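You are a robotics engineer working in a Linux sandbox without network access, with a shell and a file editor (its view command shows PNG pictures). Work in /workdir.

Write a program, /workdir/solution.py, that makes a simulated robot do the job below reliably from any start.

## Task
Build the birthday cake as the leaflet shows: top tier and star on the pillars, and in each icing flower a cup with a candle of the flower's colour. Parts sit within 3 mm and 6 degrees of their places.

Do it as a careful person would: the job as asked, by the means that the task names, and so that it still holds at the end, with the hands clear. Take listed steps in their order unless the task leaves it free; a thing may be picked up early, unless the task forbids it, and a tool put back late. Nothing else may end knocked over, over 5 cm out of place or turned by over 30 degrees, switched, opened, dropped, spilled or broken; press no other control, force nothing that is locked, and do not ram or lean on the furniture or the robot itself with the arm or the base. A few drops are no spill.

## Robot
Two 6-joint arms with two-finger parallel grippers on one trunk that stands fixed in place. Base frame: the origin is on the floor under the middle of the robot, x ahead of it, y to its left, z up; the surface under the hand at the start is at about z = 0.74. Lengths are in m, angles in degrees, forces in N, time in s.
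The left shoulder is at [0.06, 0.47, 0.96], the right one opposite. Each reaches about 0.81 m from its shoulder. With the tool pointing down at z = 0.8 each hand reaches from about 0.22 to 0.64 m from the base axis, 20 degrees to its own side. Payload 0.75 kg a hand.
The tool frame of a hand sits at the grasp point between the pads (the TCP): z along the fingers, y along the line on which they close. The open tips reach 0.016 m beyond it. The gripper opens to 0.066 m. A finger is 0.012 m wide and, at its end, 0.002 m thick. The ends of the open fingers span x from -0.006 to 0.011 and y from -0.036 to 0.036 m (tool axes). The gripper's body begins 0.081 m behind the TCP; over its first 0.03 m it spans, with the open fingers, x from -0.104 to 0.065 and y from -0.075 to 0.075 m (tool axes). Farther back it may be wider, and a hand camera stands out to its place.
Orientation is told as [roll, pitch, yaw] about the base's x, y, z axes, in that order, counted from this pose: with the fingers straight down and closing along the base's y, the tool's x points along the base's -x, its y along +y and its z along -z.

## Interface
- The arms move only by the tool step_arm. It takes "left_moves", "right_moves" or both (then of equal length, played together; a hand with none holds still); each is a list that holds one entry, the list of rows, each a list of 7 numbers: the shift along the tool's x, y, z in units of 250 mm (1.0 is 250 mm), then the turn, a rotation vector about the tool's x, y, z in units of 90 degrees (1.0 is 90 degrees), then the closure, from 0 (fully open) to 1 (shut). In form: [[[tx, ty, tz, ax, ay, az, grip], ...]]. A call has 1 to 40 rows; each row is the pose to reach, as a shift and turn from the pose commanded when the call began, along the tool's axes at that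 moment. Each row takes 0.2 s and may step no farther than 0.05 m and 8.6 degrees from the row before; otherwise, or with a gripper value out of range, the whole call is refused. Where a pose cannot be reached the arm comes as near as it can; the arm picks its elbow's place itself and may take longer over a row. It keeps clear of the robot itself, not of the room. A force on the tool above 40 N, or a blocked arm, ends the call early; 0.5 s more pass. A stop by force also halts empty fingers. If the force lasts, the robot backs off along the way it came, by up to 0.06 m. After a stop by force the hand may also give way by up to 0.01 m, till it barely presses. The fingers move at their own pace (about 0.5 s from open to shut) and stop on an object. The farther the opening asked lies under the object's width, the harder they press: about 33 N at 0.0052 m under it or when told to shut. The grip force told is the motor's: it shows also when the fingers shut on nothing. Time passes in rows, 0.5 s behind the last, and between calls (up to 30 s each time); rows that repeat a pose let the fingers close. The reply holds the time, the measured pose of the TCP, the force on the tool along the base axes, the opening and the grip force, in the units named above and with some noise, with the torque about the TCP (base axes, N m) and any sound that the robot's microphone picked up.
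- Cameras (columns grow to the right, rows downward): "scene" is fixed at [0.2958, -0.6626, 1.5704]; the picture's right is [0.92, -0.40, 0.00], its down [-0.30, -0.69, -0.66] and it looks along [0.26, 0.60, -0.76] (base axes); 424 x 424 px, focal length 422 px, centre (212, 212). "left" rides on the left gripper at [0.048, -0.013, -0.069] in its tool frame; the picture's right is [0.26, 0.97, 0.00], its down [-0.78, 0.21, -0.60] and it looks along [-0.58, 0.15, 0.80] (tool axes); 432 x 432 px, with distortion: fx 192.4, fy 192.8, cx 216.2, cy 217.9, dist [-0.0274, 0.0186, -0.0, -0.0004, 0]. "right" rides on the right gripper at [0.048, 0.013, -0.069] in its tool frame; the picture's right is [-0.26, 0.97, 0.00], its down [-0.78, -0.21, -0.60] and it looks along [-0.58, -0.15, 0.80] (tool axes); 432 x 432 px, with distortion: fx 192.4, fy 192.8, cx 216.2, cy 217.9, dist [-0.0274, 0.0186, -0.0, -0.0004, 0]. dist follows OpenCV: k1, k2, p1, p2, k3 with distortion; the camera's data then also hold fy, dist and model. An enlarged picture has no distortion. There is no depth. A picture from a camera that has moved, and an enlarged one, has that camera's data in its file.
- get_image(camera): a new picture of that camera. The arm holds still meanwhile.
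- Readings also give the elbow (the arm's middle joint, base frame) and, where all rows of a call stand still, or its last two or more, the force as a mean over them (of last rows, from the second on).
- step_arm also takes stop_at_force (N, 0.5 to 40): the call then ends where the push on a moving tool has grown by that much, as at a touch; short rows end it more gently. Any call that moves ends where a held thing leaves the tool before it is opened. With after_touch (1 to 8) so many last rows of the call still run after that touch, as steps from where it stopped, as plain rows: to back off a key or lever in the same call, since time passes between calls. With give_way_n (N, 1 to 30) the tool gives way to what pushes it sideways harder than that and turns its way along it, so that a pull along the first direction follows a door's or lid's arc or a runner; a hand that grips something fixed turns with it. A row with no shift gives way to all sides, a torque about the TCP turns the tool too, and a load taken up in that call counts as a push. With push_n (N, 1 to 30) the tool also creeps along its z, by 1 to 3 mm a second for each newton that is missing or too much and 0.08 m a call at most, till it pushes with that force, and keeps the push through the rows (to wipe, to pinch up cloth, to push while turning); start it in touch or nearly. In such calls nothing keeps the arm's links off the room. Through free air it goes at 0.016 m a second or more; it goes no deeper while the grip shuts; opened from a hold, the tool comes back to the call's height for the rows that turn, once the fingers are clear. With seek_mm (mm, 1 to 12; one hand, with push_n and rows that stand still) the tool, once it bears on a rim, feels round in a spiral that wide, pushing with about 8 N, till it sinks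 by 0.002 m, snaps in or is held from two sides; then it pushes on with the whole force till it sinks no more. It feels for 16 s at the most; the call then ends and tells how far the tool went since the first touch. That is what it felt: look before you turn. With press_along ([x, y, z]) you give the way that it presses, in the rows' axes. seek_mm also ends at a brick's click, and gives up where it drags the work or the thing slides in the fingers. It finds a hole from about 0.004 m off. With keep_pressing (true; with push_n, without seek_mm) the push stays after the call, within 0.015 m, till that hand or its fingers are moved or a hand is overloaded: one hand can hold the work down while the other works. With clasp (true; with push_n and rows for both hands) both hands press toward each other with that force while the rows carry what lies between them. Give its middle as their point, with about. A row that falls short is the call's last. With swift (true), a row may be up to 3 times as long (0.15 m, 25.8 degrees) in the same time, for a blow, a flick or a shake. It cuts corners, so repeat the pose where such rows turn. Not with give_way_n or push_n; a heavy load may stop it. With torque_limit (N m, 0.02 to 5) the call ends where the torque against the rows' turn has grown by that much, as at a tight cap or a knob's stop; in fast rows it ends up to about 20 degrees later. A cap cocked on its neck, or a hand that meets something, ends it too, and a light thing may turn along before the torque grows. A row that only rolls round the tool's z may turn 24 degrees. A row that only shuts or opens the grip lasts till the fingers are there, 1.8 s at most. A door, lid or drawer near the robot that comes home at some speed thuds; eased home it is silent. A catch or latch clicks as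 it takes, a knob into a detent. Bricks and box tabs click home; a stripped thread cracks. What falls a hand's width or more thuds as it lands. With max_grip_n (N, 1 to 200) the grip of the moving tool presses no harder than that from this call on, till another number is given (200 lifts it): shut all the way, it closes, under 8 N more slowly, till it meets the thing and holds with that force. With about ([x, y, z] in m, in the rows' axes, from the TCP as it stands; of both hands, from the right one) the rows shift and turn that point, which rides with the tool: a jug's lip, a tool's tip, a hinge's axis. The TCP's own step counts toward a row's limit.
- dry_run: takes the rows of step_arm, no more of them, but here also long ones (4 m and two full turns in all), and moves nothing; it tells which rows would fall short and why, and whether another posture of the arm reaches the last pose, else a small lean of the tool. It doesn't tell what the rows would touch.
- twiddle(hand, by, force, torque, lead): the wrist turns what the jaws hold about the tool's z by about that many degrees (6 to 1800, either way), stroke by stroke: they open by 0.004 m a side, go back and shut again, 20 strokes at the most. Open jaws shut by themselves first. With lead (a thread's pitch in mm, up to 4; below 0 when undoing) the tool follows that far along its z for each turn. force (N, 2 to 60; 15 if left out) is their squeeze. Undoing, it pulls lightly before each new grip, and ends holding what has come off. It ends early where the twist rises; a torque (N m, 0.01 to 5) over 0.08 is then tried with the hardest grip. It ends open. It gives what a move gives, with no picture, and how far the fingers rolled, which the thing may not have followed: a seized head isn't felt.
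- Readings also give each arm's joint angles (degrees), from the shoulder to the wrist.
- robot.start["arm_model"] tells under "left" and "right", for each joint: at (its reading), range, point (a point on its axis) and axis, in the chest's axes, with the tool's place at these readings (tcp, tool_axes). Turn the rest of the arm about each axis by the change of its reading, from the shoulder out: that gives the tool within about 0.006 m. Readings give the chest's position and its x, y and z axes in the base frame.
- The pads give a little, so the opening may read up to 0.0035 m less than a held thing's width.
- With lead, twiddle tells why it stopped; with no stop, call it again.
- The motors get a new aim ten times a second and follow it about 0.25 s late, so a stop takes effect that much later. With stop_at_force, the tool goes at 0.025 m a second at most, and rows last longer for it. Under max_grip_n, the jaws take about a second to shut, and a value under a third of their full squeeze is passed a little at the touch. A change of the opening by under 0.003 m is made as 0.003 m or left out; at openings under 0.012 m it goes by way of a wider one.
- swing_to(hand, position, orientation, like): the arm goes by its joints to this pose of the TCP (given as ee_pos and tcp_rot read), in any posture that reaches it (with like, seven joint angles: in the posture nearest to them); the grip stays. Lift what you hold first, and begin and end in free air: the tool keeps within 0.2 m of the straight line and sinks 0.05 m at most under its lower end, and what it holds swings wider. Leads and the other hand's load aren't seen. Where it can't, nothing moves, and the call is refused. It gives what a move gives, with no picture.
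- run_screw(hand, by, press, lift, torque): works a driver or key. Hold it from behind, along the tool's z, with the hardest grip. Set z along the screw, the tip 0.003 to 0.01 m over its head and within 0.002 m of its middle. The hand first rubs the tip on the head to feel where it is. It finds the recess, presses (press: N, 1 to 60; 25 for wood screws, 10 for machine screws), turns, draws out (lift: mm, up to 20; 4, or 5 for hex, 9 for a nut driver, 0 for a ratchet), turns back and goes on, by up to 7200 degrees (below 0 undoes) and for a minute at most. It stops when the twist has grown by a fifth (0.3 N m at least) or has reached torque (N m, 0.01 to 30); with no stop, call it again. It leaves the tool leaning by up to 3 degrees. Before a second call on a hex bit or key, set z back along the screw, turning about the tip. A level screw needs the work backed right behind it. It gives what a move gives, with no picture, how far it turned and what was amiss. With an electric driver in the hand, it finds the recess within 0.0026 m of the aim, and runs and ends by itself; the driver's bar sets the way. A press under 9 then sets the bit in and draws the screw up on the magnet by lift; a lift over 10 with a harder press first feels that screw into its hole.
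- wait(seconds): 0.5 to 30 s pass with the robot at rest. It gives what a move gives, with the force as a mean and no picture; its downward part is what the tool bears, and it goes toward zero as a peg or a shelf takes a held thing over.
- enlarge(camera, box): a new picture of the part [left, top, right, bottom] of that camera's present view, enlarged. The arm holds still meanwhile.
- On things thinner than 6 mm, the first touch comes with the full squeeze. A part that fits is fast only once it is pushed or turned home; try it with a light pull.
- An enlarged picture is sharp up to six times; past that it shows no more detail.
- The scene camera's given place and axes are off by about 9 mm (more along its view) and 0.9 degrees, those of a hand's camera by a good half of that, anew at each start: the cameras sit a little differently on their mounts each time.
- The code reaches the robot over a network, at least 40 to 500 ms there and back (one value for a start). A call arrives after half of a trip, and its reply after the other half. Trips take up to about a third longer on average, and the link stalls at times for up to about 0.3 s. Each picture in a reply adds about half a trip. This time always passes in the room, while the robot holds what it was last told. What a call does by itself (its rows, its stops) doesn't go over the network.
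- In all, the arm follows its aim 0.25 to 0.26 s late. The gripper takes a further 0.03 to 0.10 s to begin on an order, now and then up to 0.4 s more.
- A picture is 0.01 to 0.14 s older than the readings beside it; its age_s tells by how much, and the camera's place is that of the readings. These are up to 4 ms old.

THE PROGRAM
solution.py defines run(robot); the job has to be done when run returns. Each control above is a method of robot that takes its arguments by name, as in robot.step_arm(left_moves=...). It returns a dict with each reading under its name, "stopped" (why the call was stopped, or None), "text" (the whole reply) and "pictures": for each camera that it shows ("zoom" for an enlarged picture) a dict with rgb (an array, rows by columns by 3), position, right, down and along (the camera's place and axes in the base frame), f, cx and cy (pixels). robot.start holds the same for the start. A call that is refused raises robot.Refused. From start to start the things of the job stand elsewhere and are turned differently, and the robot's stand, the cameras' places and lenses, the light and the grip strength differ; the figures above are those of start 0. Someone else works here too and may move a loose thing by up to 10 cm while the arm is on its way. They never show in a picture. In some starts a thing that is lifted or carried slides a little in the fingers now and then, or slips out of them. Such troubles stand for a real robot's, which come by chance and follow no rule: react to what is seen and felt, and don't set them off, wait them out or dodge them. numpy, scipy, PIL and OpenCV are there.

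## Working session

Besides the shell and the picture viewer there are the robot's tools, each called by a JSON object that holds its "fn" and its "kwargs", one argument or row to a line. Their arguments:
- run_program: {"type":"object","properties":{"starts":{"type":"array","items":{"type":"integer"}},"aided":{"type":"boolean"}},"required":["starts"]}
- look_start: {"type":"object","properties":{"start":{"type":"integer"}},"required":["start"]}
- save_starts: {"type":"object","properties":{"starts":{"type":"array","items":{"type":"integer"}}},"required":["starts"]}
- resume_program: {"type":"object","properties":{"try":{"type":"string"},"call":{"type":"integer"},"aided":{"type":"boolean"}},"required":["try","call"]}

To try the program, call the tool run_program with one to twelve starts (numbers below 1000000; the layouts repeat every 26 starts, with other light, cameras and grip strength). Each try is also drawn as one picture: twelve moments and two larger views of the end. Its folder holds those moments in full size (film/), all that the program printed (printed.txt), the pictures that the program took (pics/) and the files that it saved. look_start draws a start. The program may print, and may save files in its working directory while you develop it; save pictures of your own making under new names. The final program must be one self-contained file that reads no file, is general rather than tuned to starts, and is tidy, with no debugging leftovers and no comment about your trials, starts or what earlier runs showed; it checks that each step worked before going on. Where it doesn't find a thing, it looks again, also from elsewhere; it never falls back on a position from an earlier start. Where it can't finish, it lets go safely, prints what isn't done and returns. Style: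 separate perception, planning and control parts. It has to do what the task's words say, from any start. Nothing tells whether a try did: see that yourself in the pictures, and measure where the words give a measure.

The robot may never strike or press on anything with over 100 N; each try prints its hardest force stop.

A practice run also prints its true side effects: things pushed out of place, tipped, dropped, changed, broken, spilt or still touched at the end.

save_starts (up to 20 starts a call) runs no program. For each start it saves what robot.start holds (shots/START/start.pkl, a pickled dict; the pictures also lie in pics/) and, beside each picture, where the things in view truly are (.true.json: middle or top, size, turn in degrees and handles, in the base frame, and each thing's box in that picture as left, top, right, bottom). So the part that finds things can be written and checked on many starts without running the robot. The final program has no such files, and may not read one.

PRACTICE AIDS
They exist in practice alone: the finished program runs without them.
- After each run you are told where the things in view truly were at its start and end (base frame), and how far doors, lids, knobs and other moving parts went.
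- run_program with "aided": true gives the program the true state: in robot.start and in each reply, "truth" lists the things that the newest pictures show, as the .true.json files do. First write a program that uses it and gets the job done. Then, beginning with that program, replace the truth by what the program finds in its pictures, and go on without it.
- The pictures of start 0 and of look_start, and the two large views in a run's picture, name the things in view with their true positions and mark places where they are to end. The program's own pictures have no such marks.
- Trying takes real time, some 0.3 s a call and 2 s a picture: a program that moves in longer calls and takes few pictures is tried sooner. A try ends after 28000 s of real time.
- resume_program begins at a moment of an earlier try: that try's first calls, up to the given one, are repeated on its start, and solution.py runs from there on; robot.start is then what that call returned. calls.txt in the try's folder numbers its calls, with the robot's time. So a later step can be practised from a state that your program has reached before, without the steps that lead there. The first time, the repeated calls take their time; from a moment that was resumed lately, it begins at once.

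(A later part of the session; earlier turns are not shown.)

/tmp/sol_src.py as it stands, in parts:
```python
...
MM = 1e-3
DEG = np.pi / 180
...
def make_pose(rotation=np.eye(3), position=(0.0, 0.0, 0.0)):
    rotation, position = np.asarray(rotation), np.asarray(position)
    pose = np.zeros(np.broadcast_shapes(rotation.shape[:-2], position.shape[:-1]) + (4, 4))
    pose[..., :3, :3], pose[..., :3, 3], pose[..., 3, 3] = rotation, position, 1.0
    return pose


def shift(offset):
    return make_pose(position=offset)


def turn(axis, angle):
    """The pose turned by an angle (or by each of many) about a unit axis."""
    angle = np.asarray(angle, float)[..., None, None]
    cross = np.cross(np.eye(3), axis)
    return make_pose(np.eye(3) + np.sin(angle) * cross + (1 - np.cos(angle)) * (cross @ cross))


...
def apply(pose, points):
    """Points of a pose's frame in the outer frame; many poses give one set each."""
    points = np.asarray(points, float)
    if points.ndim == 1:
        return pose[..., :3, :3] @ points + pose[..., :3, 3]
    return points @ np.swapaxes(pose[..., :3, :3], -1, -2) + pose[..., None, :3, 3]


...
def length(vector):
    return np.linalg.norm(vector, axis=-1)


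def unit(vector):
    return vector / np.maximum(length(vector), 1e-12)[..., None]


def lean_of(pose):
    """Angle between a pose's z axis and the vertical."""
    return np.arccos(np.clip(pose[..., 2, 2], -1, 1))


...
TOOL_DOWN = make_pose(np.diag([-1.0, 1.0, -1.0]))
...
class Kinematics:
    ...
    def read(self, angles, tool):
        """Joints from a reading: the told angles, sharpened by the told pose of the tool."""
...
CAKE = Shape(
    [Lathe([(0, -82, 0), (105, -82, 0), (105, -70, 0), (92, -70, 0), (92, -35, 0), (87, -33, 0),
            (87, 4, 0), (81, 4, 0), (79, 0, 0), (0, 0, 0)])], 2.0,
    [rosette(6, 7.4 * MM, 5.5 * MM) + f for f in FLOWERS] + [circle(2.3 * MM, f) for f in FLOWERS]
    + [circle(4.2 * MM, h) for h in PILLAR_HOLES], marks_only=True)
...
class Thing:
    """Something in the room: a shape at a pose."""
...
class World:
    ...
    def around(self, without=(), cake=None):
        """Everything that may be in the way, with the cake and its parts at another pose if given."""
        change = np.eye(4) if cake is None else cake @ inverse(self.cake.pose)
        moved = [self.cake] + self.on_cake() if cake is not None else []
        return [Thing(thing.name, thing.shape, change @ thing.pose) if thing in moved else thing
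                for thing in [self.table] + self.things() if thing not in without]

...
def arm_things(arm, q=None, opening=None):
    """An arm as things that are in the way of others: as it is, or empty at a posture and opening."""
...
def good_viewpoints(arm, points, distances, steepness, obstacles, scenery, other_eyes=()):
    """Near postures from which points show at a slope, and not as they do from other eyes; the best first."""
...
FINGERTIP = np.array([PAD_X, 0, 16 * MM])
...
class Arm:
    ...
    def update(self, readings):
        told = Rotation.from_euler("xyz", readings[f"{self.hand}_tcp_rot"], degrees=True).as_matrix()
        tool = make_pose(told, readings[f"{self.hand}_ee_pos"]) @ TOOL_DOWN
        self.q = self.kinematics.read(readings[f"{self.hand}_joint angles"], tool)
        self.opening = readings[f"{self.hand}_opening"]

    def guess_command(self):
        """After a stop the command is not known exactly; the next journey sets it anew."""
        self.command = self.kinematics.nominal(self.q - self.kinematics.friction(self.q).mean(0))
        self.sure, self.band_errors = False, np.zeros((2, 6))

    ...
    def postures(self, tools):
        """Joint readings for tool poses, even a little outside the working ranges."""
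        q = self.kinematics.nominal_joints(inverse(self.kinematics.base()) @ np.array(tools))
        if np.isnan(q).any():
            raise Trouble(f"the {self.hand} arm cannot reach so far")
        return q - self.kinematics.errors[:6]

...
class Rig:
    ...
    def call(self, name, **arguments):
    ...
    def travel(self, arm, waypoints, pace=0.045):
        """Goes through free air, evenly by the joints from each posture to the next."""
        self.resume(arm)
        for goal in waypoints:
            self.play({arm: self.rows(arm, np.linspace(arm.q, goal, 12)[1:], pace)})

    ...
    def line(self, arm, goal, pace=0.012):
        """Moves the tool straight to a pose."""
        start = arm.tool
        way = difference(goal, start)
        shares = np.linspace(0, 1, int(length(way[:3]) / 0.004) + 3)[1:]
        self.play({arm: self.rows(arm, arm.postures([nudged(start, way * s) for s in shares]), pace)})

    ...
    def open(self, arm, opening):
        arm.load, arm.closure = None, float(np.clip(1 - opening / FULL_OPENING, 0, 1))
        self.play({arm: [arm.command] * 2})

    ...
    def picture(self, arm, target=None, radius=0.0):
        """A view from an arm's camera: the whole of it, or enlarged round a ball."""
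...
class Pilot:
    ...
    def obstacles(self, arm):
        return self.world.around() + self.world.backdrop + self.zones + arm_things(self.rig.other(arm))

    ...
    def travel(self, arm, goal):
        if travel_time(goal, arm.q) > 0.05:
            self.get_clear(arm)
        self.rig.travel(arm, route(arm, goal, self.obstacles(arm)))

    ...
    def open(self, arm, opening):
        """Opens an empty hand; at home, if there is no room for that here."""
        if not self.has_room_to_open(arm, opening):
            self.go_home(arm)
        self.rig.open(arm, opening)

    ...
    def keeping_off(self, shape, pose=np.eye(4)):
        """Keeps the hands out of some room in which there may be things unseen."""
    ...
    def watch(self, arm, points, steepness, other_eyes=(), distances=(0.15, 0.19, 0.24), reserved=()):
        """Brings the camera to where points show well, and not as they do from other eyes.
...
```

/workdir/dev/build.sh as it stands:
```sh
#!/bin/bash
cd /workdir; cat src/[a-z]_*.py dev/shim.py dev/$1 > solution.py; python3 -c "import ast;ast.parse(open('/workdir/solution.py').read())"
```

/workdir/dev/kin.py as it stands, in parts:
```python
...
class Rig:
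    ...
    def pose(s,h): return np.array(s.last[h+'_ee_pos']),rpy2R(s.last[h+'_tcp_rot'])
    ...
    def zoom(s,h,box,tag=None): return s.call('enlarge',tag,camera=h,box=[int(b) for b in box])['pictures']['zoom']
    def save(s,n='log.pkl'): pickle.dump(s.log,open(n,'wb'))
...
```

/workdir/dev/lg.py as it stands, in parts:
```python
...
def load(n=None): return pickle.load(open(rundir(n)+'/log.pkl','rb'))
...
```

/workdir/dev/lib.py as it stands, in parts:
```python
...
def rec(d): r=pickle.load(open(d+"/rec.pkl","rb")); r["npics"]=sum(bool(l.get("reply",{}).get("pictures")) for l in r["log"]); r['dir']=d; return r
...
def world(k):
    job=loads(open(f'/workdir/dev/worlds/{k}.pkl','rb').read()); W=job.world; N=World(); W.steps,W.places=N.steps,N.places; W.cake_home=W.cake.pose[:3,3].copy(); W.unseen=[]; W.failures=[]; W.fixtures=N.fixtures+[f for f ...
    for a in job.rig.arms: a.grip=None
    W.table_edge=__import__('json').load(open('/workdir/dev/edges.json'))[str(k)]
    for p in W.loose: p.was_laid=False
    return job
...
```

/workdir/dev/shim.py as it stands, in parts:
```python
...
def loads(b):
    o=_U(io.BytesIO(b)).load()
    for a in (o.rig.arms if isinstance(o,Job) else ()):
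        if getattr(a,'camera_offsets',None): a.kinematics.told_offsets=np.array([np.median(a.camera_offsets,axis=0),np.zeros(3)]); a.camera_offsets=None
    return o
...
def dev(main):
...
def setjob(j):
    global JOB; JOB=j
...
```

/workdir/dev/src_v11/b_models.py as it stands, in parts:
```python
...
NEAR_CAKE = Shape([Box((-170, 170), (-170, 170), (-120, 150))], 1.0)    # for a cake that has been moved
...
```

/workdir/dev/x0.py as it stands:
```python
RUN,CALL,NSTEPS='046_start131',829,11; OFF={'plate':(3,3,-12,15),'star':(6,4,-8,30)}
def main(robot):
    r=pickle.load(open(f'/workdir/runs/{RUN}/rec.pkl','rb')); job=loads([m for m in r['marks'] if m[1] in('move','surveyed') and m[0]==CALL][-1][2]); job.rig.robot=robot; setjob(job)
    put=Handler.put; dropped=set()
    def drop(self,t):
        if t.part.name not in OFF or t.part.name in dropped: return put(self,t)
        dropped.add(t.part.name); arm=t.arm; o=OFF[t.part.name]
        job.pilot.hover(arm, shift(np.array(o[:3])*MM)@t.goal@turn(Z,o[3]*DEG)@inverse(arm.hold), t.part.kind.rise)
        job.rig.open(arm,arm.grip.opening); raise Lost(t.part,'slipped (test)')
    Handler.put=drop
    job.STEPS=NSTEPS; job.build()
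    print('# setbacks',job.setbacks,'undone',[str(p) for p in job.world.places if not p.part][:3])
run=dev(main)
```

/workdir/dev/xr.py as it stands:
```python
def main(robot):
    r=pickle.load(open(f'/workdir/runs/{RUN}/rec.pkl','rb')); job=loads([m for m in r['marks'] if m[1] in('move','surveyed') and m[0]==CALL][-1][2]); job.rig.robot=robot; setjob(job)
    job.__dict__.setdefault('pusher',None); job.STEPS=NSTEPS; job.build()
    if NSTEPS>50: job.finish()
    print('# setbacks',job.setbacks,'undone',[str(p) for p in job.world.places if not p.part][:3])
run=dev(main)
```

```bash
cd /workdir; python3 - <<'P'
from PIL import Image
ims=[Image.open('/workdir/runs/070_start191/pics/'+f).convert('RGB').resize((640,640)) for f in ('1773_zoom.png','1816_zoom.png')]
o=Image.new('RGB',(1280,640)); o.paste(ims[0],(0,0)); o.paste(ims[1],(640,0)); o.save('/workdir/pics/o.png')
P
cat dev/res.sh; cat dev/shim.py | head -90
```

```text
#!/bin/bash
cd /workdir/dev; (echo "RUN,CALL,NSTEPS='$1',$2,$3"; cat xr.py) > x0.py; ./build.sh x0.py


# ---- dev shim
import pickle,time,traceback,io,sys
np.set_printoptions(precision=3,suppress=True,linewidth=200)
class Rec:
    def __init__(s,robot): s.r=robot; s.start=robot.start; s.Refused=robot.Refused; s.log=[]; s.n=0; s.truth=list(robot.start.get('truth',[])); s.t=0; s.real=0; s.marks=[]
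    def __getattr__(s,name):
        def f(**k):
            t=time.time()
            try: r=getattr(s.r,name)(**k)
            except s.Refused as e: s.log.append(dict(name=name,args=k,refused=str(e))); raise
            s.real+=time.time()-t; s.t=r.get('t',s.t)
            if r.get('pictures'): s.n+=1
            if r.get('truth'): s.truth=r['truth']
            small={**r,'pictures':{c:{**p,'rgb':s.n} for c,p in r.get('pictures',{}).items()}}
            if r.get('stopped') or 'sound' in r.get('text','') or 'hear' in r.get('text',''): print('   !',len(s.log)+1,name,r.get('stopped'),[l for l in r['text'].split('\n') if 'left_' not in l and 'right_' not in l and 'chest' not in l][1:])
            s.log.append(dict(name=name,args=k,reply=small,dt=time.time()-t)); return r
        return f
_NAMED={id(v):k for k,v in list(globals().items()) if isinstance(v,Shape)}; _NAMED.update({id(v):'KINDS:'+k for k,v in KINDS.items()})
class _P(pickle.Pickler):
    def persistent_id(s,o):
        if id(o) in _NAMED: return _NAMED[id(o)]
        if isinstance(o,np.ndarray) and o.shape==(432,432,3): return 'BLANK'
        if isinstance(o,type) and globals().get(o.__name__) is o: return o.__name__
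        if type(o).__name__ in('Rec','Replay'): return 'REC'
class _U(pickle.Unpickler):
    def persistent_load(s,k): return np.zeros((432,432,3),np.uint8) if k=='BLANK' else KINDS[k[6:]] if k.startswith('KINDS:') else globals().get(k,STAND)
Arm.shortfall=None; Kinematics.told_offsets=np.zeros((2,3)); Job.impasses=0; Place.given_up=False; Part.snags=0; Job.pusher=None; Job.passes=0; Arm.balance=None; View.balance=np.ones(3); World.table_edge=None; World.backdrop=[]; Pilot.zones=[]
def dumps(o): b=io.BytesIO(); _P(b).dump(o); return b.getvalue()
def loads(b):
    o=_U(io.BytesIO(b)).load()
    for a in (o.rig.arms if isinstance(o,Job) else ()):
        if getattr(a,'camera_offsets',None): a.kinematics.told_offsets=np.array([np.median(a.camera_offsets,axis=0),np.zeros(3)]); a.camera_offsets=None
    return o
REC=None
def mark(tag,o=None): REC.marks.append((len(REC.log),tag,dumps(o)))
def dev(main):
    def run(robot):
        global REC
        REC=Rec(robot); t=time.time(); c=time.process_time(); out=sys.stdout; sys.stdout=buf=io.StringIO()
        try: main(REC)
        except Exception: print(traceback.format_exc()[-1500:])
        sys.stdout=out; open('full.txt','w').write(buf.getvalue()); print(''.join(l for l in buf.getvalue().splitlines(True) if l.startswith(('#','   !','Traceback')) or 'Error' in l)[-200:])
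        print(f'calls {len(REC.log)} pics {REC.n} sim {REC.t:.0f} real {time.time()-t:.0f} in calls {REC.real:.0f}')
        pickle.dump(dict(start={**robot.start,'pictures':{c:{**p,'rgb':0} for c,p in robot.start.get('pictures',{}).items()}},log=REC.log,marks=REC.marks),open('rec.pkl','wb'))
    return run
def resumed(robot,d,tag,index=0):
    r=pickle.load(open(f'/workdir/runs/{d}/rec.pkl','rb')); job=loads([m for m in r['marks'] if m[1]==tag][index][2]); job.rig.robot=robot
    setjob(job); return job,r
def alltruth(r):
    out=[]
    for l in [r['start']]+[l.get('reply',{}) for l in r['log']]:
        for t in l.get('truth',[]) or []:
            if not any(o['name']==t['name'] and np.linalg.norm(np.subtract(o['centre'],t['centre']))<.004 for o in out): out.append(t)
    return out
def truthframe(job,T):
    c=[t for t in T if 'iced' in t['name']][0]; P=job.world.cake.pose; yaw=yaw_of(P)+wrap(c['yaw']*DEG-yaw_of(P),np.pi)
    return P@inverse(planar(*c['centre'][:2],CAKE_TOP,yaw))
def slim(v):
    import copy
    w=copy.copy(v); w.rgb=w.smooth=None; return w
def LOG(tag,*a,extra=()):
    if REC is None: return
    out=[]
    for x in a:
        if isinstance(x,View): mark('view',(tag,slim(x),[Thing(t.name,t.shape,t.pose) for t in JOB.world.things()+list(extra)+[r.load for r in JOB.rig.arms if r.load]]))
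        elif isinstance(x,Guess): out.append(f'[{x.score:.2f}/{x.seen:.0f}]')
        elif isinstance(x,np.ndarray) and x.shape==(6,) and not tag.startswith('down'): out.append(' '.join(f'{v:.1f}' for v in x[:3]/MM)+' / '+' '.join(f'{v:.1f}' for v in x[3:]/DEG)+';')
        elif isinstance(x,np.ndarray): out.append(' '.join(f'{v:.1f}' for v in x.ravel())+';')
        elif isinstance(x,float): out.append(f'{x:.4g}' if abs(x)<.1 else f'{x:.2f}')
        else: out.append(str(x))
    if tag.startswith('  '): print(tag.strip()[0]+':',*out,end=' ')
    elif out: print(len(REC.log),tag,*out)
def setjob(j):
    global JOB; JOB=j
_picture=Rig.picture
def _pic(self,*a,**k):
    v=_picture(self,*a,**k); v.n=REC.n; return v
Rig.picture=_pic
def CHECKPOINT(tag):
    if REC is not None: mark(tag,JOB); print(f'@{len(REC.log)}',end=' ')
```

View /workdir/pics/o.png

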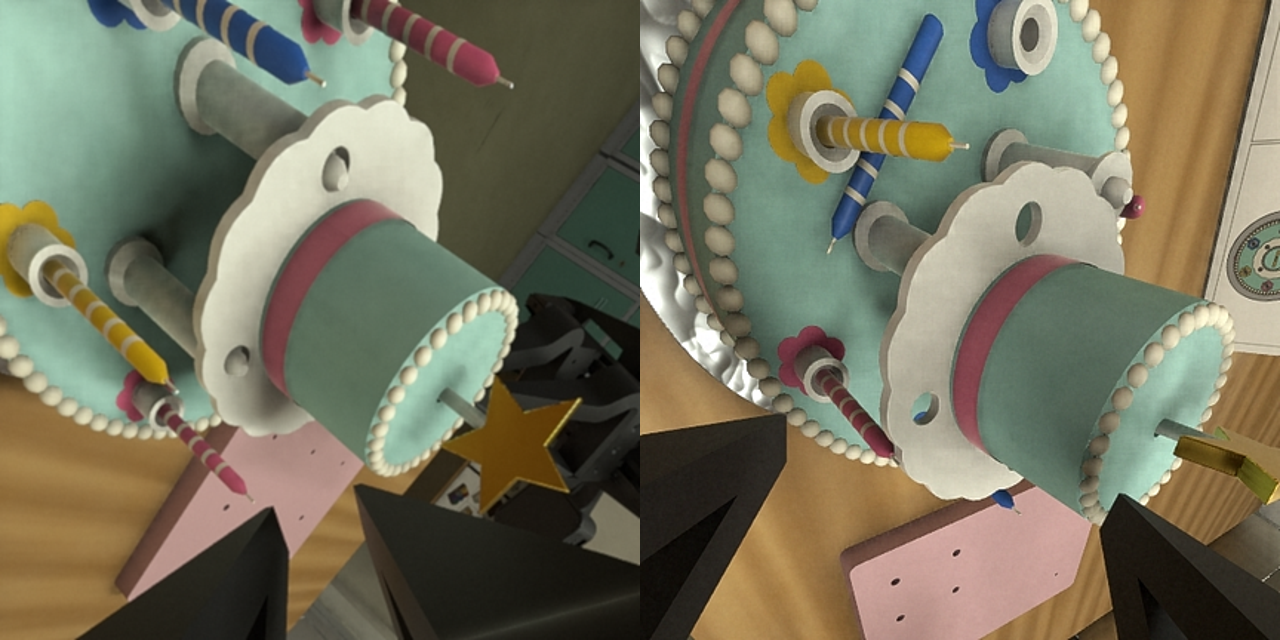

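```bash
cd /workdir; cat dev/xr.py; grep -n "^CAKE \|^CAKE=\|^ICING\|^class Finger" -A14 src/b_models.py | head -70; cat > dev/x19.py <<'EOF'
def main(robot):
    r=pickle.load(open('/workdir/runs/070_start191/rec.pkl','rb'))
    job=loads([m for m in r['marks'] if m[0]==1703 and m[1]=='move'][0][2]); job.rig.robot=robot; setjob(job)
    left,right=job.rig.arms
    for a in job.rig.arms: a.update(robot.start)
    def state(i,pic=False):
        t=robot.get_image(camera='scene')
        c=[x for x in t['truth'] if 'iced' in x['name']]
        tip=apply(left.tool,FINGERTIP)
        print('S',i,(tip/MM).round(1),[(np.round(x['centre'],4).tolist(),x['tilt'],x['yaw']) for x in c],np.round(t.get('left_force',[0]),0))
        if pic: job.rig.picture(right,tip+3*MM*Z,0.02)
    state(1715)
    tip=apply(left.tool,FINGERTIP)
    goal=tip+np.array([0.09,-0.016,0])
    with job.pilot.keeping_off(NEAR_CAKE,job.world.cake.pose):
        job.pilot.watch(right,np.array([tip,goal])+3*MM*Z,0.4,(),(0.26,0.32))
    for i in range(1716,1735):
        l=r['log'][i-1]; p=job.rig.call(l['name'],**l['args'])
        state(i,i in(1716,1720,1726,1731,1732,1733,1734))
        if p['stopped']: print('stopped',i); break
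run=dev(main)
EOF
dev/build.sh x19.py
```

```text
def main(robot):
    r=pickle.load(open(f'/workdir/runs/{RUN}/rec.pkl','rb')); job=loads([m for m in r['marks'] if m[1] in('move','surveyed') and m[0]==CALL][-1][2]); job.rig.robot=robot; setjob(job)
    job.__dict__.setdefault('pusher',None); job.STEPS=NSTEPS; job.build()
    if NSTEPS>50: job.finish()
    print('# setbacks',job.setbacks,'undone',[str(p) for p in job.world.places if not p.part][:3])
run=dev(main)
131:CAKE = Shape(
132-    [Lathe([(0, -82, 0), (105, -82, 0), (105, -70, 0), (92, -70, 0), (92, -35, 0), (87, -33, 0),
133-            (87, 4, 0), (81, 4, 0), (79, 0, 0), (0, 0, 0)])], 2.0,
134-    [rosette(6, 7.4 * MM, 5.5 * MM) + f for f in FLOWERS] + [circle(2.3 * MM, f) for f in FLOWERS]
135-    + [circle(4.2 * MM, h) for h in PILLAR_HOLES], marks_only=True)
136:ICING = Shape([Lathe([(0, -82, 0), (96, -82, 0), (96, -33, 0), (91, -31, 0), (91, 6, 0), (0, 6, 0)])], 2.0)
137-PILLAR = Shape([Lathe([
138-    (0, -36, 0), (1.5, -36, 0), (3.8, -30, 0), (3.8, 0, 0), (10, 0, 1), (10, 3, 1), (7, 6, 1), (7, 44, 0),
139-    (9, 47, 0), (9, 50, 1), (3.5, 50, 1), (3.5, 54, 0), (2, 57, 1), (0, 57, 0)])], 1.5)
140-CUP = Shape([Lathe([
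141-    (0, -15.6, 0), (0.7, -15.4, 1), (2, -12, 0), (2, 0, 0), (6, 0, 1), (7, 1, 0), (7, 12, 0), (8, 14.5, 0),
142-    (8, 15, 1), (5.8, 15, 1), (3.3, 12.5, 1), (3.3, 3, 0), (0, 3, 0)])], 1.0)
143-CANDLE = Shape([Lathe([
144-    (0, 0, 0), (3, 0, 1), (3, 56, 0), (1, 60, 1), (0.4, 60, 0), (0.4, 65, 0), (0, 65, 0)])], 1.2)
145-PLATE = Shape(
146-    [Prism(rosette(16, 34.5, 14.5)[:-1, :2], 0, 3.5),
147-     Lathe([(0, 3.5, 0), (6, 3.5, 1), (6, 24.5, 0), (3.5, 28.5, 1), (0, 28.5, 0)])], 2.0,
148-    [circle(4.5 * MM, h + 3.5 * MM * Z) for h in PILLAR_HOLES])
149-TIER = Shape([Lathe([
150-    (0, 0, 0), (29, 0, 0), (29.3, 2.2, 1), (29.3, 12, 1), (29, 12, 0), (29, 46, 1), (28.3, 46, 0), (28.6, 47.2, 0),
--
161:class Finger:
162-    """A tapered finger in the tool frame, with its pad in the plane y = 0 and its back at +y."""
163-
164-    HEIGHTS = np.array([-71, -45, -30, -20, 0, 16]) * MM
165-    X_LOW = np.array([-23, -27, -20, -15.5, -6.5, 0]) * MM
166-    X_HIGH = np.array([23, 29, 21, 18.5, 12.5, 8.5]) * MM
167-    THICKNESS = np.array([32, 28, 22, 17.5, 8, 2]) * MM
168-    curves = ()
169-
170-    def __init__(self):
171-        heights = np.r_[16:-9:-3, -13:-72:-5] * MM
172-        self.corners = np.vstack([self.section(z) for z in heights])
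173-
174-    def section(self, z):
175-        """Points round the finger at a height."""
```

{"fn": "resume_program", "kwargs": {
  "try": "070_start191",
  "call": 1715,
  "aided": true
}}

```text
start 191: the program ran to its end; ended at 2577 s after 2 calls; force stops 1, the hardest at 40 N; side effects: party cake is still touched; picture: runs/071_start191/film.png
truly, at the start (base frame, m): iced birthday cake middle [0.588, -0.034, 0.781], turned 179.0 degrees; spiked pillar middle [0.525, -0.284, 0.789], turned -94.0 degrees; spiked pillar middle [0.585, -0.288, 0.789], turned -94.0 degrees; spiked pillar middle [0.581, -0.343, 0.789], turned -94.0 degrees; separator plate middle [0.698, -0.326, 0.774], turned -94.0 degrees; small top tier middle [0.571, -0.42, 0.784], turned -94.0 degrees; gold star topper middle [0.721, -0.428, 0.774], turned -94.0 degrees; candle cup middle [0.436, 0.124, 0.747], turned -161.0 degrees; candle cup middle [0.413, 0.139, 0.755], turned 73.0 degrees; candle cup middle [0.407, 0.289, 0.755], turned 71.0 degrees; candle cup middle [0.504, 0.381, 0.747], turned 71.0 degrees; candle cup middle [0.391, 0.282, 0.747], turned 54.0 degrees
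truly, at the end (base frame, m): iced birthday cake middle [0.505, -0.017, 0.781], turned 175.0 degrees; spiked pillar middle [0.533, 0.006, 0.832], turned -20.0 degrees; spiked pillar middle [0.482, 0.011, 0.832], turned -38.0 degrees; spiked pillar middle [0.529, -0.045, 0.832], turned 69.0 degrees; spiked pillar middle [0.477, -0.041, 0.832], turned 47.0 degrees; separator plate middle [0.506, -0.017, 0.886], turned -95.0 degrees; small top tier middle [0.506, -0.017, 0.9], turned 137.0 degrees; gold star topper middle [0.507, -0.017, 0.938], turned -19.0 degrees; candle cup middle [0.468, -0.071, 0.821], turned -33.0 degrees; candle cup middle [0.571, -0.023, 0.821], turned -127.0 degrees; blue striped candle middle [0.468, -0.071, 0.855], turned -137.0 degrees; candle cup middle [0.533, -0.077, 0.821], turned -36.0 degrees; pink striped candle middle [0.573, -0.024, 0.855], turned 176.0 degrees; yellow striped candle middle [0.535, -0.078, 0.855], turned -135.0 degrees; pink candle board middle [0.594, 0.25, 0.75], turned -90.0 degrees
Traceback (most recent call last):

calls 2 pics 1 sim 2577 real 12 in calls 11
```

```bash
cd /workdir; cat runs/071_start191/full.txt | tail -20; tail -5 runs/071_start191/calls.txt; head -c 1500 runs/071_start191/printed.txt
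```

```text
    ~~~~~~~~~~~~^^^^^
  File "solution.py", line 2352, in go_home
    self.go(arm, arm.home)
    ~~~~~~~^^^^^^^^^^^^^^^
  File "solution.py", line 2333, in go
    return self.travel(arm, goal)
           ~~~~~~~~~~~^^^^^^^^^^^
  File "solution.py", line 2339, in travel
    self.get_clear(arm)
    ~~~~~~~~~~~~~~^^^^^
  File "solution.py", line 2347, in get_clear
    self.rig.travel(arm, [q], 0.012)
    ~~~~~~~~~~~~~~~^^^^^^^^^^^^^^^^^
  File "solution.py", line 2161, in travel
    self.play({arm: self.rows(arm, np.linspace(arm.q, goal, 12)[1:], pace)})
    ~~~~~~~~~^^^^^^^^^^^^^^^^^^^^^^^^^^^^^^^^^^^^^^^^^^^^^^^^^^^^^^^^^^^^^^^
  File "solution.py", line 2141, in play
    raise Trouble(f"the arm was stopped: {reply['stopped']}")
<run_path>.Trouble: the arm was stopped: stopped in row 10 (left hand): the force on the tool passed its limit at 40 N (the readings are from after the stop); the commanded pose is now the measured one

1713 2571.6 s step_arm
1714 2572.5 s step_arm
1715 2573.5 s step_arm
1716 2573.8 s get_image
1717 2576.8 s step_arm
Traceback (most recent call last):

calls 2 pics 1 sim 2577 real 12 in calls 11
```

```bash
cd /workdir; python3 - <<'P'
s=open('/workdir/dev/x19.py').read()
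s=s.replace("""    with job.pilot.keeping_off(NEAR_CAKE,job.world.cake.pose):
        job.pilot.watch(right,np.array([tip,goal])+3*MM*Z,0.4,(),(0.26,0.32))
""","""    right.guess_command()
    res=[Thing('zone',NEAR_CAKE,job.world.cake.pose),Thing('zone',NEAR_CAKE,shift([.09,-.016,0])@job.world.cake.pose)]
    q=next(good_viewpoints(right,np.array([goal])+3*MM*Z,(0.26,0.32),0.4,job.pilot.obstacles(right)+res,[Thing('c',CAKE,shift([.09,-.016,0])@job.world.cake.pose)]+arm_things(left)[:3]))
    job.pilot.travel(right,q)
""")
open('/workdir/dev/x19.py','w').write(s)
P
dev/build.sh x19.py
```

```text
(no output)
```

{"fn": "resume_program", "kwargs": {
  "try": "070_start191",
  "call": 1715,
  "aided": true
}}

```text
start 191: the program ran to its end; ended at 2574 s after 1 calls; force stops 0; side effects: none; picture: runs/072_start191/film.png
truly, at the start (base frame, m): iced birthday cake middle [0.588, -0.034, 0.781], turned 179.0 degrees; spiked pillar middle [0.525, -0.284, 0.789], turned -94.0 degrees; spiked pillar middle [0.585, -0.288, 0.789], turned -94.0 degrees; spiked pillar middle [0.581, -0.343, 0.789], turned -94.0 degrees; separator plate middle [0.698, -0.326, 0.774], turned -94.0 degrees; small top tier middle [0.571, -0.42, 0.784], turned -94.0 degrees; gold star topper middle [0.721, -0.428, 0.774], turned -94.0 degrees; candle cup middle [0.436, 0.124, 0.747], turned -161.0 degrees; candle cup middle [0.413, 0.139, 0.755], turned 73.0 degrees; candle cup middle [0.407, 0.289, 0.755], turned 71.0 degrees; candle cup middle [0.504, 0.381, 0.747], turned 71.0 degrees; candle cup middle [0.391, 0.282, 0.747], turned 54.0 degrees
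truly, at the end (base frame, m): iced birthday cake middle [0.475, -0.018, 0.781], turned -174.0 degrees; spiked pillar middle [0.498, 0.011, 0.832], turned -6.0 degrees; spiked pillar middle [0.446, 0.005, 0.832], turned -24.0 degrees; spiked pillar middle [0.504, -0.04, 0.832], turned 82.0 degrees; spiked pillar middle [0.452, -0.046, 0.832], turned 58.0 degrees; separator plate middle [0.474, -0.018, 0.886], turned -83.0 degrees; small top tier middle [0.474, -0.017, 0.9], turned 153.0 degrees; gold star topper middle [0.474, -0.017, 0.938], turned 6.0 degrees; candle cup middle [0.449, -0.078, 0.821], turned -21.0 degrees; candle cup middle [0.54, -0.01, 0.821], turned -115.0 degrees; blue striped candle middle [0.449, -0.078, 0.855], turned -125.0 degrees; candle cup middle [0.514, -0.071, 0.821], turned -24.0 degrees; pink striped candle middle [0.54, -0.011, 0.855], turned -174.0 degrees; candle cup middle [0.41, -0.025, 0.821], turned -174.0 degrees; yellow striped candle middle [0.513, -0.071, 0.855], turned -123.0 degrees; pink candle board middle [0.594, 0.25, 0.75], turned -90.0 degrees
Traceback (most recent call last):

calls 1 pics 1 sim 0 real 1 in calls 1
```

```bash
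cd /workdir; cut -c1-200 runs/072_start191/full.txt | tail -30; ls runs/072_start191/pics | grep zoom.png
```

```text
S 1715 [366.    0.3 745.2] [([0.475, -0.018, 0.781], 0, -174.0)] [0]
Traceback (most recent call last):
  File "solution.py", line 3067, in run
    try: main(REC)
         ~~~~^^^^^
  File "solution.py", line 3124, in main
    q=next(good_viewpoints(right,np.array([goal])+3*MM*Z,(0.26,0.32),0.4,job.pilot.obstacles(right)+res,[Thing('c',CAKE,shift([.09,-.016,0])@job.world.cake.pose)]+arm_things(left)[:3]))
StopIteration
```

```bash
cd /workdir; python3 - <<'P'
s=open('/workdir/dev/x19.py').read()
s=s.replace("res=[Thing('zone',NEAR_CAKE,job.world.cake.pose),Thing('zone',NEAR_CAKE,shift([.09,-.016,0])@job.world.cake.pose)]","res=job.world.around(cake=shift([.09,-.016,0])@job.world.cake.pose)+arm_things(left,left.postures(shift([.09,-.016,0])@left.tool),0.0)")
s=s.replace("(0.26,0.32),0.4","(0.2,0.26,0.32,0.4),0.5")
open('/workdir/dev/x19.py','w').write(s)
P
dev/build.sh x19.py
```

```text
(no output)
```

{"fn": "resume_program", "kwargs": {
  "try": "070_start191",
  "call": 1715,
  "aided": true
}}

```text
start 191: the program ran to its end; ended at 2608 s after 48 calls; force stops 0; side effects: party cake is still touched; picture: runs/073_start191/film.png
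truly, at the start (base frame, m): iced birthday cake middle [0.588, -0.034, 0.781], turned 179.0 degrees; spiked pillar middle [0.525, -0.284, 0.789], turned -94.0 degrees; spiked pillar middle [0.585, -0.288, 0.789], turned -94.0 degrees; spiked pillar middle [0.581, -0.343, 0.789], turned -94.0 degrees; separator plate middle [0.698, -0.326, 0.774], turned -94.0 degrees; small top tier middle [0.571, -0.42, 0.784], turned -94.0 degrees; gold star topper middle [0.721, -0.428, 0.774], turned -94.0 degrees; candle cup middle [0.436, 0.124, 0.747], turned -161.0 degrees; candle cup middle [0.413, 0.139, 0.755], turned 73.0 degrees; candle cup middle [0.407, 0.289, 0.755], turned 71.0 degrees; candle cup middle [0.504, 0.381, 0.747], turned 71.0 degrees; candle cup middle [0.391, 0.282, 0.747], turned 54.0 degrees
truly, at the end (base frame, m): iced birthday cake middle [0.541, -0.025, 0.782], turned -174.0 degrees; spiked pillar middle [0.563, 0.004, 0.833], turned -6.0 degrees; spiked pillar middle [0.512, -0.003, 0.833], turned -23.0 degrees; spiked pillar middle [0.569, -0.048, 0.833], turned 75.0 degrees; spiked pillar middle [0.518, -0.054, 0.833], turned 58.0 degrees; separator plate middle [0.54, -0.025, 0.887], turned -84.0 degrees; small top tier middle [0.54, -0.025, 0.9], turned 153.0 degrees; gold star topper middle [0.541, -0.026, 0.938], turned 5.0 degrees; candle cup middle [0.515, -0.085, 0.821], turned -22.0 degrees; blue striped candle middle [0.515, -0.085, 0.855], turned -125.0 degrees; pink striped candle middle [0.606, -0.018, 0.855], turned -172.0 degrees; candle cup middle [0.476, -0.033, 0.822], turned -174.0 degrees; candle cup middle [0.567, 0.035, 0.822], turned 58.0 degrees; yellow striped candle middle [0.58, -0.078, 0.855], turned -123.0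 degrees; pink candle board middle [0.594, 0.25, 0.75], turned -90.0 degrees; pink pillar board middle [0.625, -0.361, 0.75], turned -94.0 degrees

calls 48 pics 27 sim 2607 real 112 in calls 111
```

```bash
cd /workdir; cut -c1-200 runs/073_start191/full.txt | tail -30; ls runs/073_start191/pics | grep zoom.png
```

```text
S 1715 [366.    0.3 745.2] [([0.475, -0.018, 0.781], 0, -174.0)] [0]
S 1716 [375.1  -1.2 746.4] [([0.475, -0.018, 0.781], 0, -174.0)] [0]
S 1717 [379.2  -5.1 744. ] [([0.478, -0.019, 0.781], 0, -173.0)] [0]
S 1718 [388.9  -3.7 743.1] [([0.486, -0.02, 0.781], 0, -174.0)] [0]
S 1719 [392.9  -4.3 742.5] [([0.489, -0.021, 0.781], 0, -174.0)] [0]
S 1720 [400.7  -6.4 742. ] [([0.496, -0.023, 0.781], 0, -173.0)] [0]
S 1721 [404.4  -6.9 741. ] [([0.499, -0.023, 0.781], 0, -173.0)] [0]
S 1722 [412.3  -6.2 741.6] [([0.506, -0.024, 0.781], 0, -174.0)] [0]
S 1723 [419.6  -6.3 742.2] [([0.512, -0.025, 0.781], 0, -174.0)] [0]
S 1724 [426.4  -8.6 742.7] [([0.518, -0.027, 0.781], 0, -174.0)] [0]
S 1725 [431.4  -9.7 743. ] [([0.522, -0.028, 0.781], 0, -174.0)] [0]
S 1726 [438.9 -11.9 743.2] [([0.529, -0.03, 0.781], 0, -174.0)] [0]
S 1727 [443.5 -12.9 743.4] [([0.539, -0.034, 0.781], 0, -174.0)] [0]
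S 1728 [449.3 -13.8 743.4] [([0.545, -0.036, 0.781], 0, -174.0)] [0]
S 1729 [453.6 -15.3 743.4] [([0.549, -0.038, 0.781], 0, -174.0)] [0]
S 1730 [459.1 -16.7 743.3] [([0.555, -0.039, 0.781], 0, -174.0)] [0]
S 1731 [464.2 -17.7 743.5] [([0.559, -0.04, 0.781], 0, -175.0)] [0]
S 1732 [457.4 -12.7 743.6] [([0.553, -0.035, 0.781], 0, -174.0)] [0]
S 1733 [447.3  -6.9 744.1] [([0.543, -0.027, 0.782], 0, -173.0)] [0]
S 1734 [445.2  -4.4 743.6] [([0.541, -0.025, 0.781], 0, -173.0)] [0]
1793_zoom.png
1802_zoom.png
1815_zoom.png
1826_zoom.png
1829_zoom.png
1832_zoom.png
1835_zoom.png
```

```bash
cd /workdir; python3 - <<'P'
from PIL import Image
import glob
fs=sorted(glob.glob('/workdir/runs/073_start191/pics/*zoom.png'))
fs=[fs[i] for i in (0,1,2,3,4,6)]
o=Image.new('RGB',(1290,860))
for i,f in enumerate(fs): o.paste(Image.open(f).convert('RGB').resize((430,430)),(i%3*430,i//3*430))
o.save('/workdir/pics/o.png')
P
```

```text
(no output)
```

View /workdir/pics/o.png

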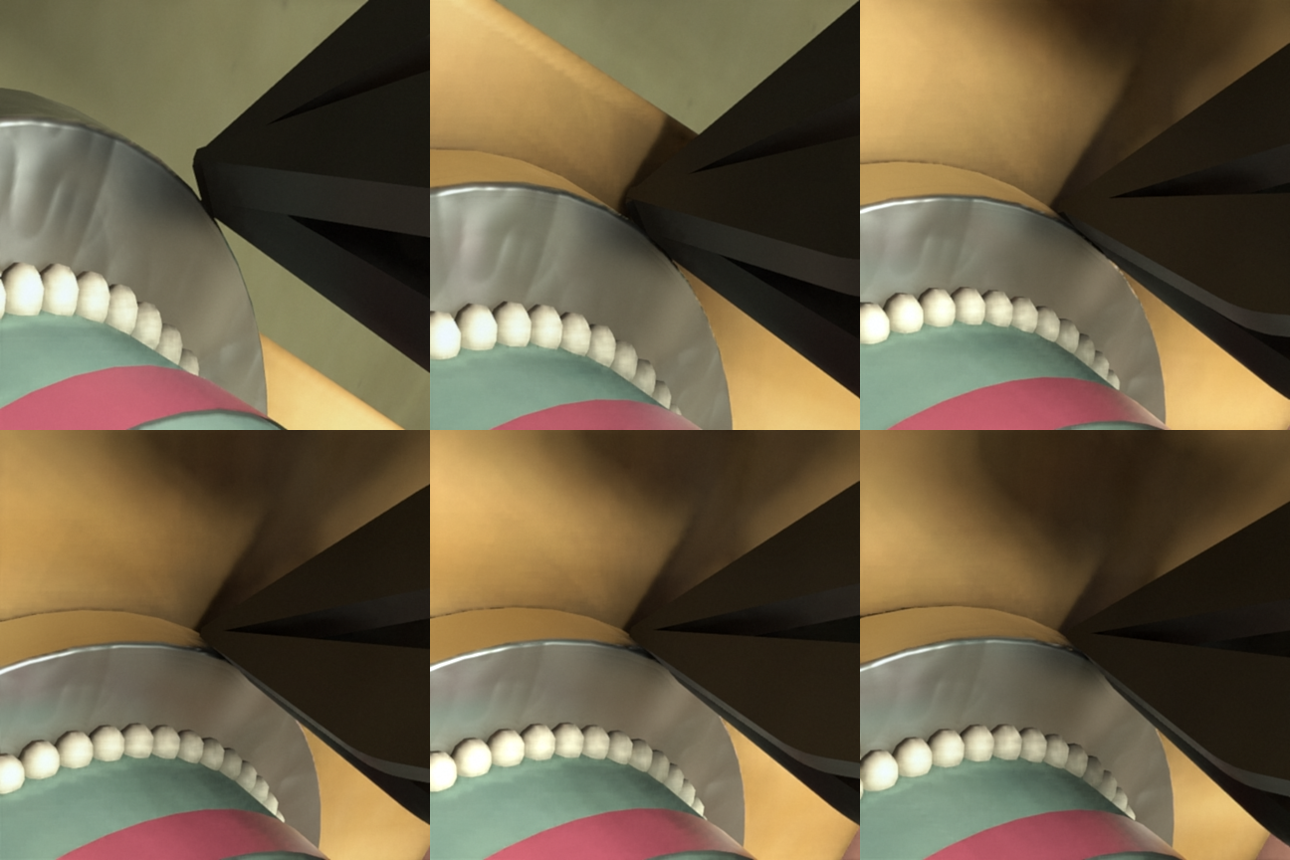

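```bash
cd /workdir/dev; cat > t60.py <<'EOF'
from lib import *
import glob,re,pickle
# all pushes: where the fingertip began relative to the table edge
for d in sorted(glob.glob('/workdir/runs/0[4-7]*_start*')):
    try: r=pickle.load(open(d+'/rec.pkl','rb'))
    except Exception: continue
    if len(r['log'])<900: continue
    txt=open(d+'/full.txt',errors='ignore').read()
    out=[]
    for m in re.finditer(r'@(\d+) \d+ PUSH (\w+) (\S+) (\S+) ',txt):
        n=int(m[1]); way=np.array([float(m[3]),float(m[4]),0])*MM
        try: job=loads([k for k in r['marks'] if k[0]==n and k[1]=='move'][-1][2])
        except Exception as e: continue
        w=job.world; tip=w.cake.pose[:3,3]-unit(way)*0.107
        if w.table_edge: out.append(f"{(tip[0]-w.table_edge)/MM:.0f}")
    print(d[-12:],' '.join(out))
EOF
python3 t60.py 2>&1 | awk 'NF>1' | tr '\n' '|'; grep -a "felt\|fixtures" ../runs/070_start191/full.txt | sed 's/.*\(felt\|fixtures\)/\1/'
cat > x19.py <<'EOF'
def main(robot):
    r=pickle.load(open('/workdir/runs/070_start191/rec.pkl','rb'))
    job=loads([m for m in r['marks'] if m[0]==1703 and m[1]=='move'][0][2]); job.rig.robot=robot; setjob(job)
    left,right=job.rig.arms
    for a in job.rig.arms: a.update(robot.start)
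    def state(i):
        t=robot.get_image(camera='scene')
        c=[x for x in t['truth'] if 'iced' in x['name']]
        print('#S',i,(apply(left.tool,FINGERTIP)/MM).round(1),[(np.round(x['centre'],4).tolist(),x['tilt'],x['yaw']) for x in c])
    for i in range(1716,STOP+1):
        l=r['log'][i-1]; p=job.rig.call(l['name'],**l['args'])
    state(i)
    l=r['log'][1731]
    for k in range(2): job.rig.call(l['name'],**l['args']); state('back')
run=dev(main)
EOF
(echo STOP=1720; cat x19.py) > x0.py; ./build.sh x0.py
```

```text
045_start104 285 236 249 249 245 234 188 189 -15 64|045_start111 292 230 273 273 258 226 206 -12 70|045_start112 312 310 293 293 243 241 238 29 103|045_start113 267 267 234 230 204 219 220 220 170 32 -14 70|045_start116 284 271 246 246 204 -11 70|045_start126 314 290 232 36|/045_start20 285 237 204 164 -15|45_start2019 288 266 94|45_start2046 320 287 86|45_start2057 301 281 85|/045_start72 281 235 198 -23 -19|046_start131 316 284 261 236 41|046_start135 158 196 291|046_start136 187 188 188|046_start143 295 294 241 237 34|046_start144 82 258 283 181|046_start145 317 110|046_start146 253 162|46_start2019 287 267 96|/046_start72 284 266 223 171 -15|051_start162 186 224 183|051_start169 298 297 241 38|051_start174 323 244 84|051_start176 285 238 209 -15|051_start177 226|051_start178 313 289 246 36|051_start180 298 91 100|051_start181 234 142|070_start182 286 233 244 170 -12 68|070_start183 314 270 249 43|070_start185 296|070_start187 158 286|070_start188 186 205 186|070_start189 296 256 266 225 203 -13 81|070_start190 311 311 295 242 241 189 30 149|070_start191 263 261 232 250 204 213 -9|fixtures board board leaflet 0.38
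fixtures board board leaflet 0.38
felt right 3.52
felt left 0.79
```

{"fn": "resume_program", "kwargs": {
  "try": "070_start191",
  "call": 1715,
  "aided": true
}}

```text
start 191: the program ran to its end; ended at 2583 s after 10 calls; force stops 0; side effects: none; picture: runs/074_start191/film.png
truly, at the start (base frame, m): iced birthday cake middle [0.588, -0.034, 0.781], turned 179.0 degrees; spiked pillar middle [0.525, -0.284, 0.789], turned -94.0 degrees; spiked pillar middle [0.585, -0.288, 0.789], turned -94.0 degrees; spiked pillar middle [0.581, -0.343, 0.789], turned -94.0 degrees; separator plate middle [0.698, -0.326, 0.774], turned -94.0 degrees; small top tier middle [0.571, -0.42, 0.784], turned -94.0 degrees; gold star topper middle [0.721, -0.428, 0.774], turned -94.0 degrees; candle cup middle [0.436, 0.124, 0.747], turned -161.0 degrees; candle cup middle [0.413, 0.139, 0.755], turned 73.0 degrees; candle cup middle [0.407, 0.289, 0.755], turned 71.0 degrees; candle cup middle [0.504, 0.381, 0.747], turned 71.0 degrees; candle cup middle [0.391, 0.282, 0.747], turned 54.0 degrees
truly, at the end (base frame, m): iced birthday cake middle [0.497, -0.022, 0.781], turned -174.0 degrees; spiked pillar middle [0.519, 0.007, 0.832], turned -6.0 degrees; spiked pillar middle [0.469, 0.001, 0.832], turned -24.0 degrees; spiked pillar middle [0.525, -0.045, 0.832], turned 81.0 degrees; spiked pillar middle [0.474, -0.05, 0.832], turned 57.0 degrees; separator plate middle [0.496, -0.022, 0.886], turned -84.0 degrees; small top tier middle [0.496, -0.021, 0.9], turned 152.0 degrees; gold star topper middle [0.498, -0.021, 0.938], turned 5.0 degrees; candle cup middle [0.47, -0.082, 0.821], turned -22.0 degrees; candle cup middle [0.562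, -0.015, 0.821], turned -115.0 degrees; blue striped candle middle [0.47, -0.082, 0.855], turned -126.0 degrees; candle cup middle [0.535, -0.075, 0.821], turned -24.0 degrees; pink striped candle middle [0.562, -0.015, 0.855], turned -174.0 degrees; candle cup middle [0.431, -0.029, 0.821], turned -174.0 degrees; yellow striped candle middle [0.534, -0.075, 0.855], turned -123.0 degrees; pink candle board middle [0.594, 0.25, 0.75], turned -90.0 degrees
#S 1720 [400.7  -5.1 742.6] [([0.497, -0.022, 0.781], 0, -174.0)]
#S back [392.3  -8.8 747.7] [([0.497, -0.022, 0.781], 0, -174.0)]
#S back [376.2 -18.4 776.9] [([0.497, -0.022, 0.781], 0, -174.0)]

calls 10 pics 3 sim 2582 real 25 in calls 25
```

```bash
cd /workdir; cut -c1-200 runs/074_start191/full.txt | tail
```

```text
#S 1720 [400.7  -5.1 742.6] [([0.497, -0.022, 0.781], 0, -174.0)]
#S back [392.3  -8.8 747.7] [([0.497, -0.022, 0.781], 0, -174.0)]
#S back [376.2 -18.4 776.9] [([0.497, -0.022, 0.781], 0, -174.0)]
```

```bash
cd /workdir/dev; (echo STOP=1726; cat x19.py) > x0.py; ./build.sh x0.py
```

```text
(no output)
```

{"fn": "resume_program", "kwargs": {
  "try": "070_start191",
  "call": 1715,
  "aided": true
}}

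```text
start 191: the program ran to its end; ended at 2589 s after 16 calls; force stops 0; side effects: none; picture: runs/075_start191/film.png
truly, at the start (base frame, m): iced birthday cake middle [0.588, -0.034, 0.781], turned 179.0 degrees; spiked pillar middle [0.525, -0.284, 0.789], turned -94.0 degrees; spiked pillar middle [0.585, -0.288, 0.789], turned -94.0 degrees; spiked pillar middle [0.581, -0.343, 0.789], turned -94.0 degrees; separator plate middle [0.698, -0.326, 0.774], turned -94.0 degrees; small top tier middle [0.571, -0.42, 0.784], turned -94.0 degrees; gold star topper middle [0.721, -0.428, 0.774], turned -94.0 degrees; candle cup middle [0.436, 0.124, 0.747], turned -161.0 degrees; candle cup middle [0.413, 0.139, 0.755], turned 73.0 degrees; candle cup middle [0.407, 0.289, 0.755], turned 71.0 degrees; candle cup middle [0.504, 0.381, 0.747], turned 71.0 degrees; candle cup middle [0.391, 0.282, 0.747], turned 54.0 degrees
truly, at the end (base frame, m): iced birthday cake middle [0.531, -0.031, 0.781], turned -174.0 degrees; spiked pillar middle [0.553, -0.002, 0.832], turned -7.0 degrees; spiked pillar middle [0.503, -0.008, 0.832], turned -24.0 degrees; spiked pillar middle [0.559, -0.054, 0.832], turned 81.0 degrees; spiked pillar middle [0.508, -0.059, 0.832], turned 57.0 degrees; separator plate middle [0.531, -0.031, 0.886], turned -85.0 degrees; small top tier middle [0.531, -0.031, 0.9], turned 152.0 degrees; gold star topper middle [0.532, -0.031, 0.938], turned 4.0 degrees; candle cup middle [0.504, -0.09, 0.821], turned -22.0 degrees; pink striped candle middle [0.465, -0.037, 0.855], turned 6.0 degrees; candle cup middle [0.596, -0.024, 0.821], turned -115.0 degrees; blue striped candle middle [0.504, -0.09, 0.855],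 turned -126.0 degrees; candle cup middle [0.569, -0.084, 0.821], turned -24.0 degrees; pink striped candle middle [0.596, -0.024, 0.855], turned -174.0 degrees; candle cup middle [0.465, -0.037, 0.821], turned -174.0 degrees; yellow striped candle middle [0.568, -0.084, 0.855], turned -124.0 degrees
#S 1726 [437.8 -12.  743. ] [([0.531, -0.031, 0.781], 0, -174.0)]
#S back [430.4 -12.  748.6] [([0.531, -0.031, 0.781], 0, -174.0)]
#S back [413.2 -22.1 775.5] [([0.531, -0.031, 0.781], 0, -174.0)]

calls 16 pics 3 sim 2588 real 46 in calls 46
```

```bash
cd /workdir/dev; cat > x20.py <<'EOF'
def main(robot):
    r=pickle.load(open('/workdir/runs/070_start191/rec.pkl','rb'))
    job=loads([m for m in r['marks'] if m[0]==1703 and m[1]=='move'][0][2]); job.rig.robot=robot; setjob(job); rig=job.rig
    left,right=job.rig.arms
    for a in job.rig.arms: a.update(robot.start)
    def state(i):
        t=robot.get_image(camera='scene')
        c=[x for x in t['truth'] if 'iced' in x['name']]
        tip=apply(left.tool,FINGERTIP)
        print('S',i,(tip/MM).round(1),[(np.round(x['centre'],4).tolist(),x['tilt'],x['yaw'],round(length(np.subtract(x['centre'],tip)[:2])/MM,1)) for x in c],round(left.held_down/MM,1),round(lean_of(TOOL_DOWN@left.tool)/DEG,1))
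    # recover the command: swing_to at 1706 and all rows after it
    l=r['log'][1705]['args']; cmd=make_pose(Rotation.from_euler('xyz',l['orientation'],degrees=True).as_matrix(),l['position'])@TOOL_DOWN
    for i in range(1707,1732):
        l=r['log'][i-1]
        if 'left_moves' in l['args']:
            row=np.array(l['args']['left_moves'][0][-1]); cmd=cmd@make_pose(Rotation.from_rotvec(row[3:6]*np.pi/2).as_matrix(),row[:3]*.25)
        if i>1715:
            rig.call(l['name'],**l['args'])
            if i>1724: state(i)
    left.command,left.sure,left.closure=cmd,True,1.0
    left.band_errors=np.zeros((2,6))
    ahead=unit(np.array([88.6,-15.6,0])); start=left.tool; tip=apply(start,FINGERTIP); side=np.cross(Z,ahead)
    print(start.round(2))
    def about(axis,a,p): return shift(p)@turn(axis,a)@shift(-p)
    if MODE=='down':
        for k in (4,8,12,16): rig.line(left,shift(-k*MM*ahead-3*MM*Z)@start); state(k)
    if MODE=='tilt':
        for k in (4,8,12): rig.line(left,about(side,k*DEG,tip+12*MM*Z)@start); state(k)
        s=left.tool
        for k in (4,8,12): rig.line(left,shift(-k*MM*ahead)@s); state(k)
    if MODE=='spin':
        for k in (8,16,0,-8,-16): rig.line(left,shift(-2*MM*ahead)@about(Z,k*DEG,tip)@start); state(k)
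        s=left.tool
        for k in (4,8,12): rig.line(left,shift(-k*MM*ahead)@s); state(k)
    if MODE=='side':
        for k in (5,10,15,20): rig.line(left,shift(k*MM*side-k*.3*MM*ahead)@start); state(k)
    s=left.tool
    for k in (3,6,9): rig.line(left,shift(k*MM*Z)@s); state(f'up{k}')
run=dev(main)
EOF
(echo "MODE='down'"; cat x20.py) > x0.py; ./build.sh x0.py
```

```text
(no output)
```

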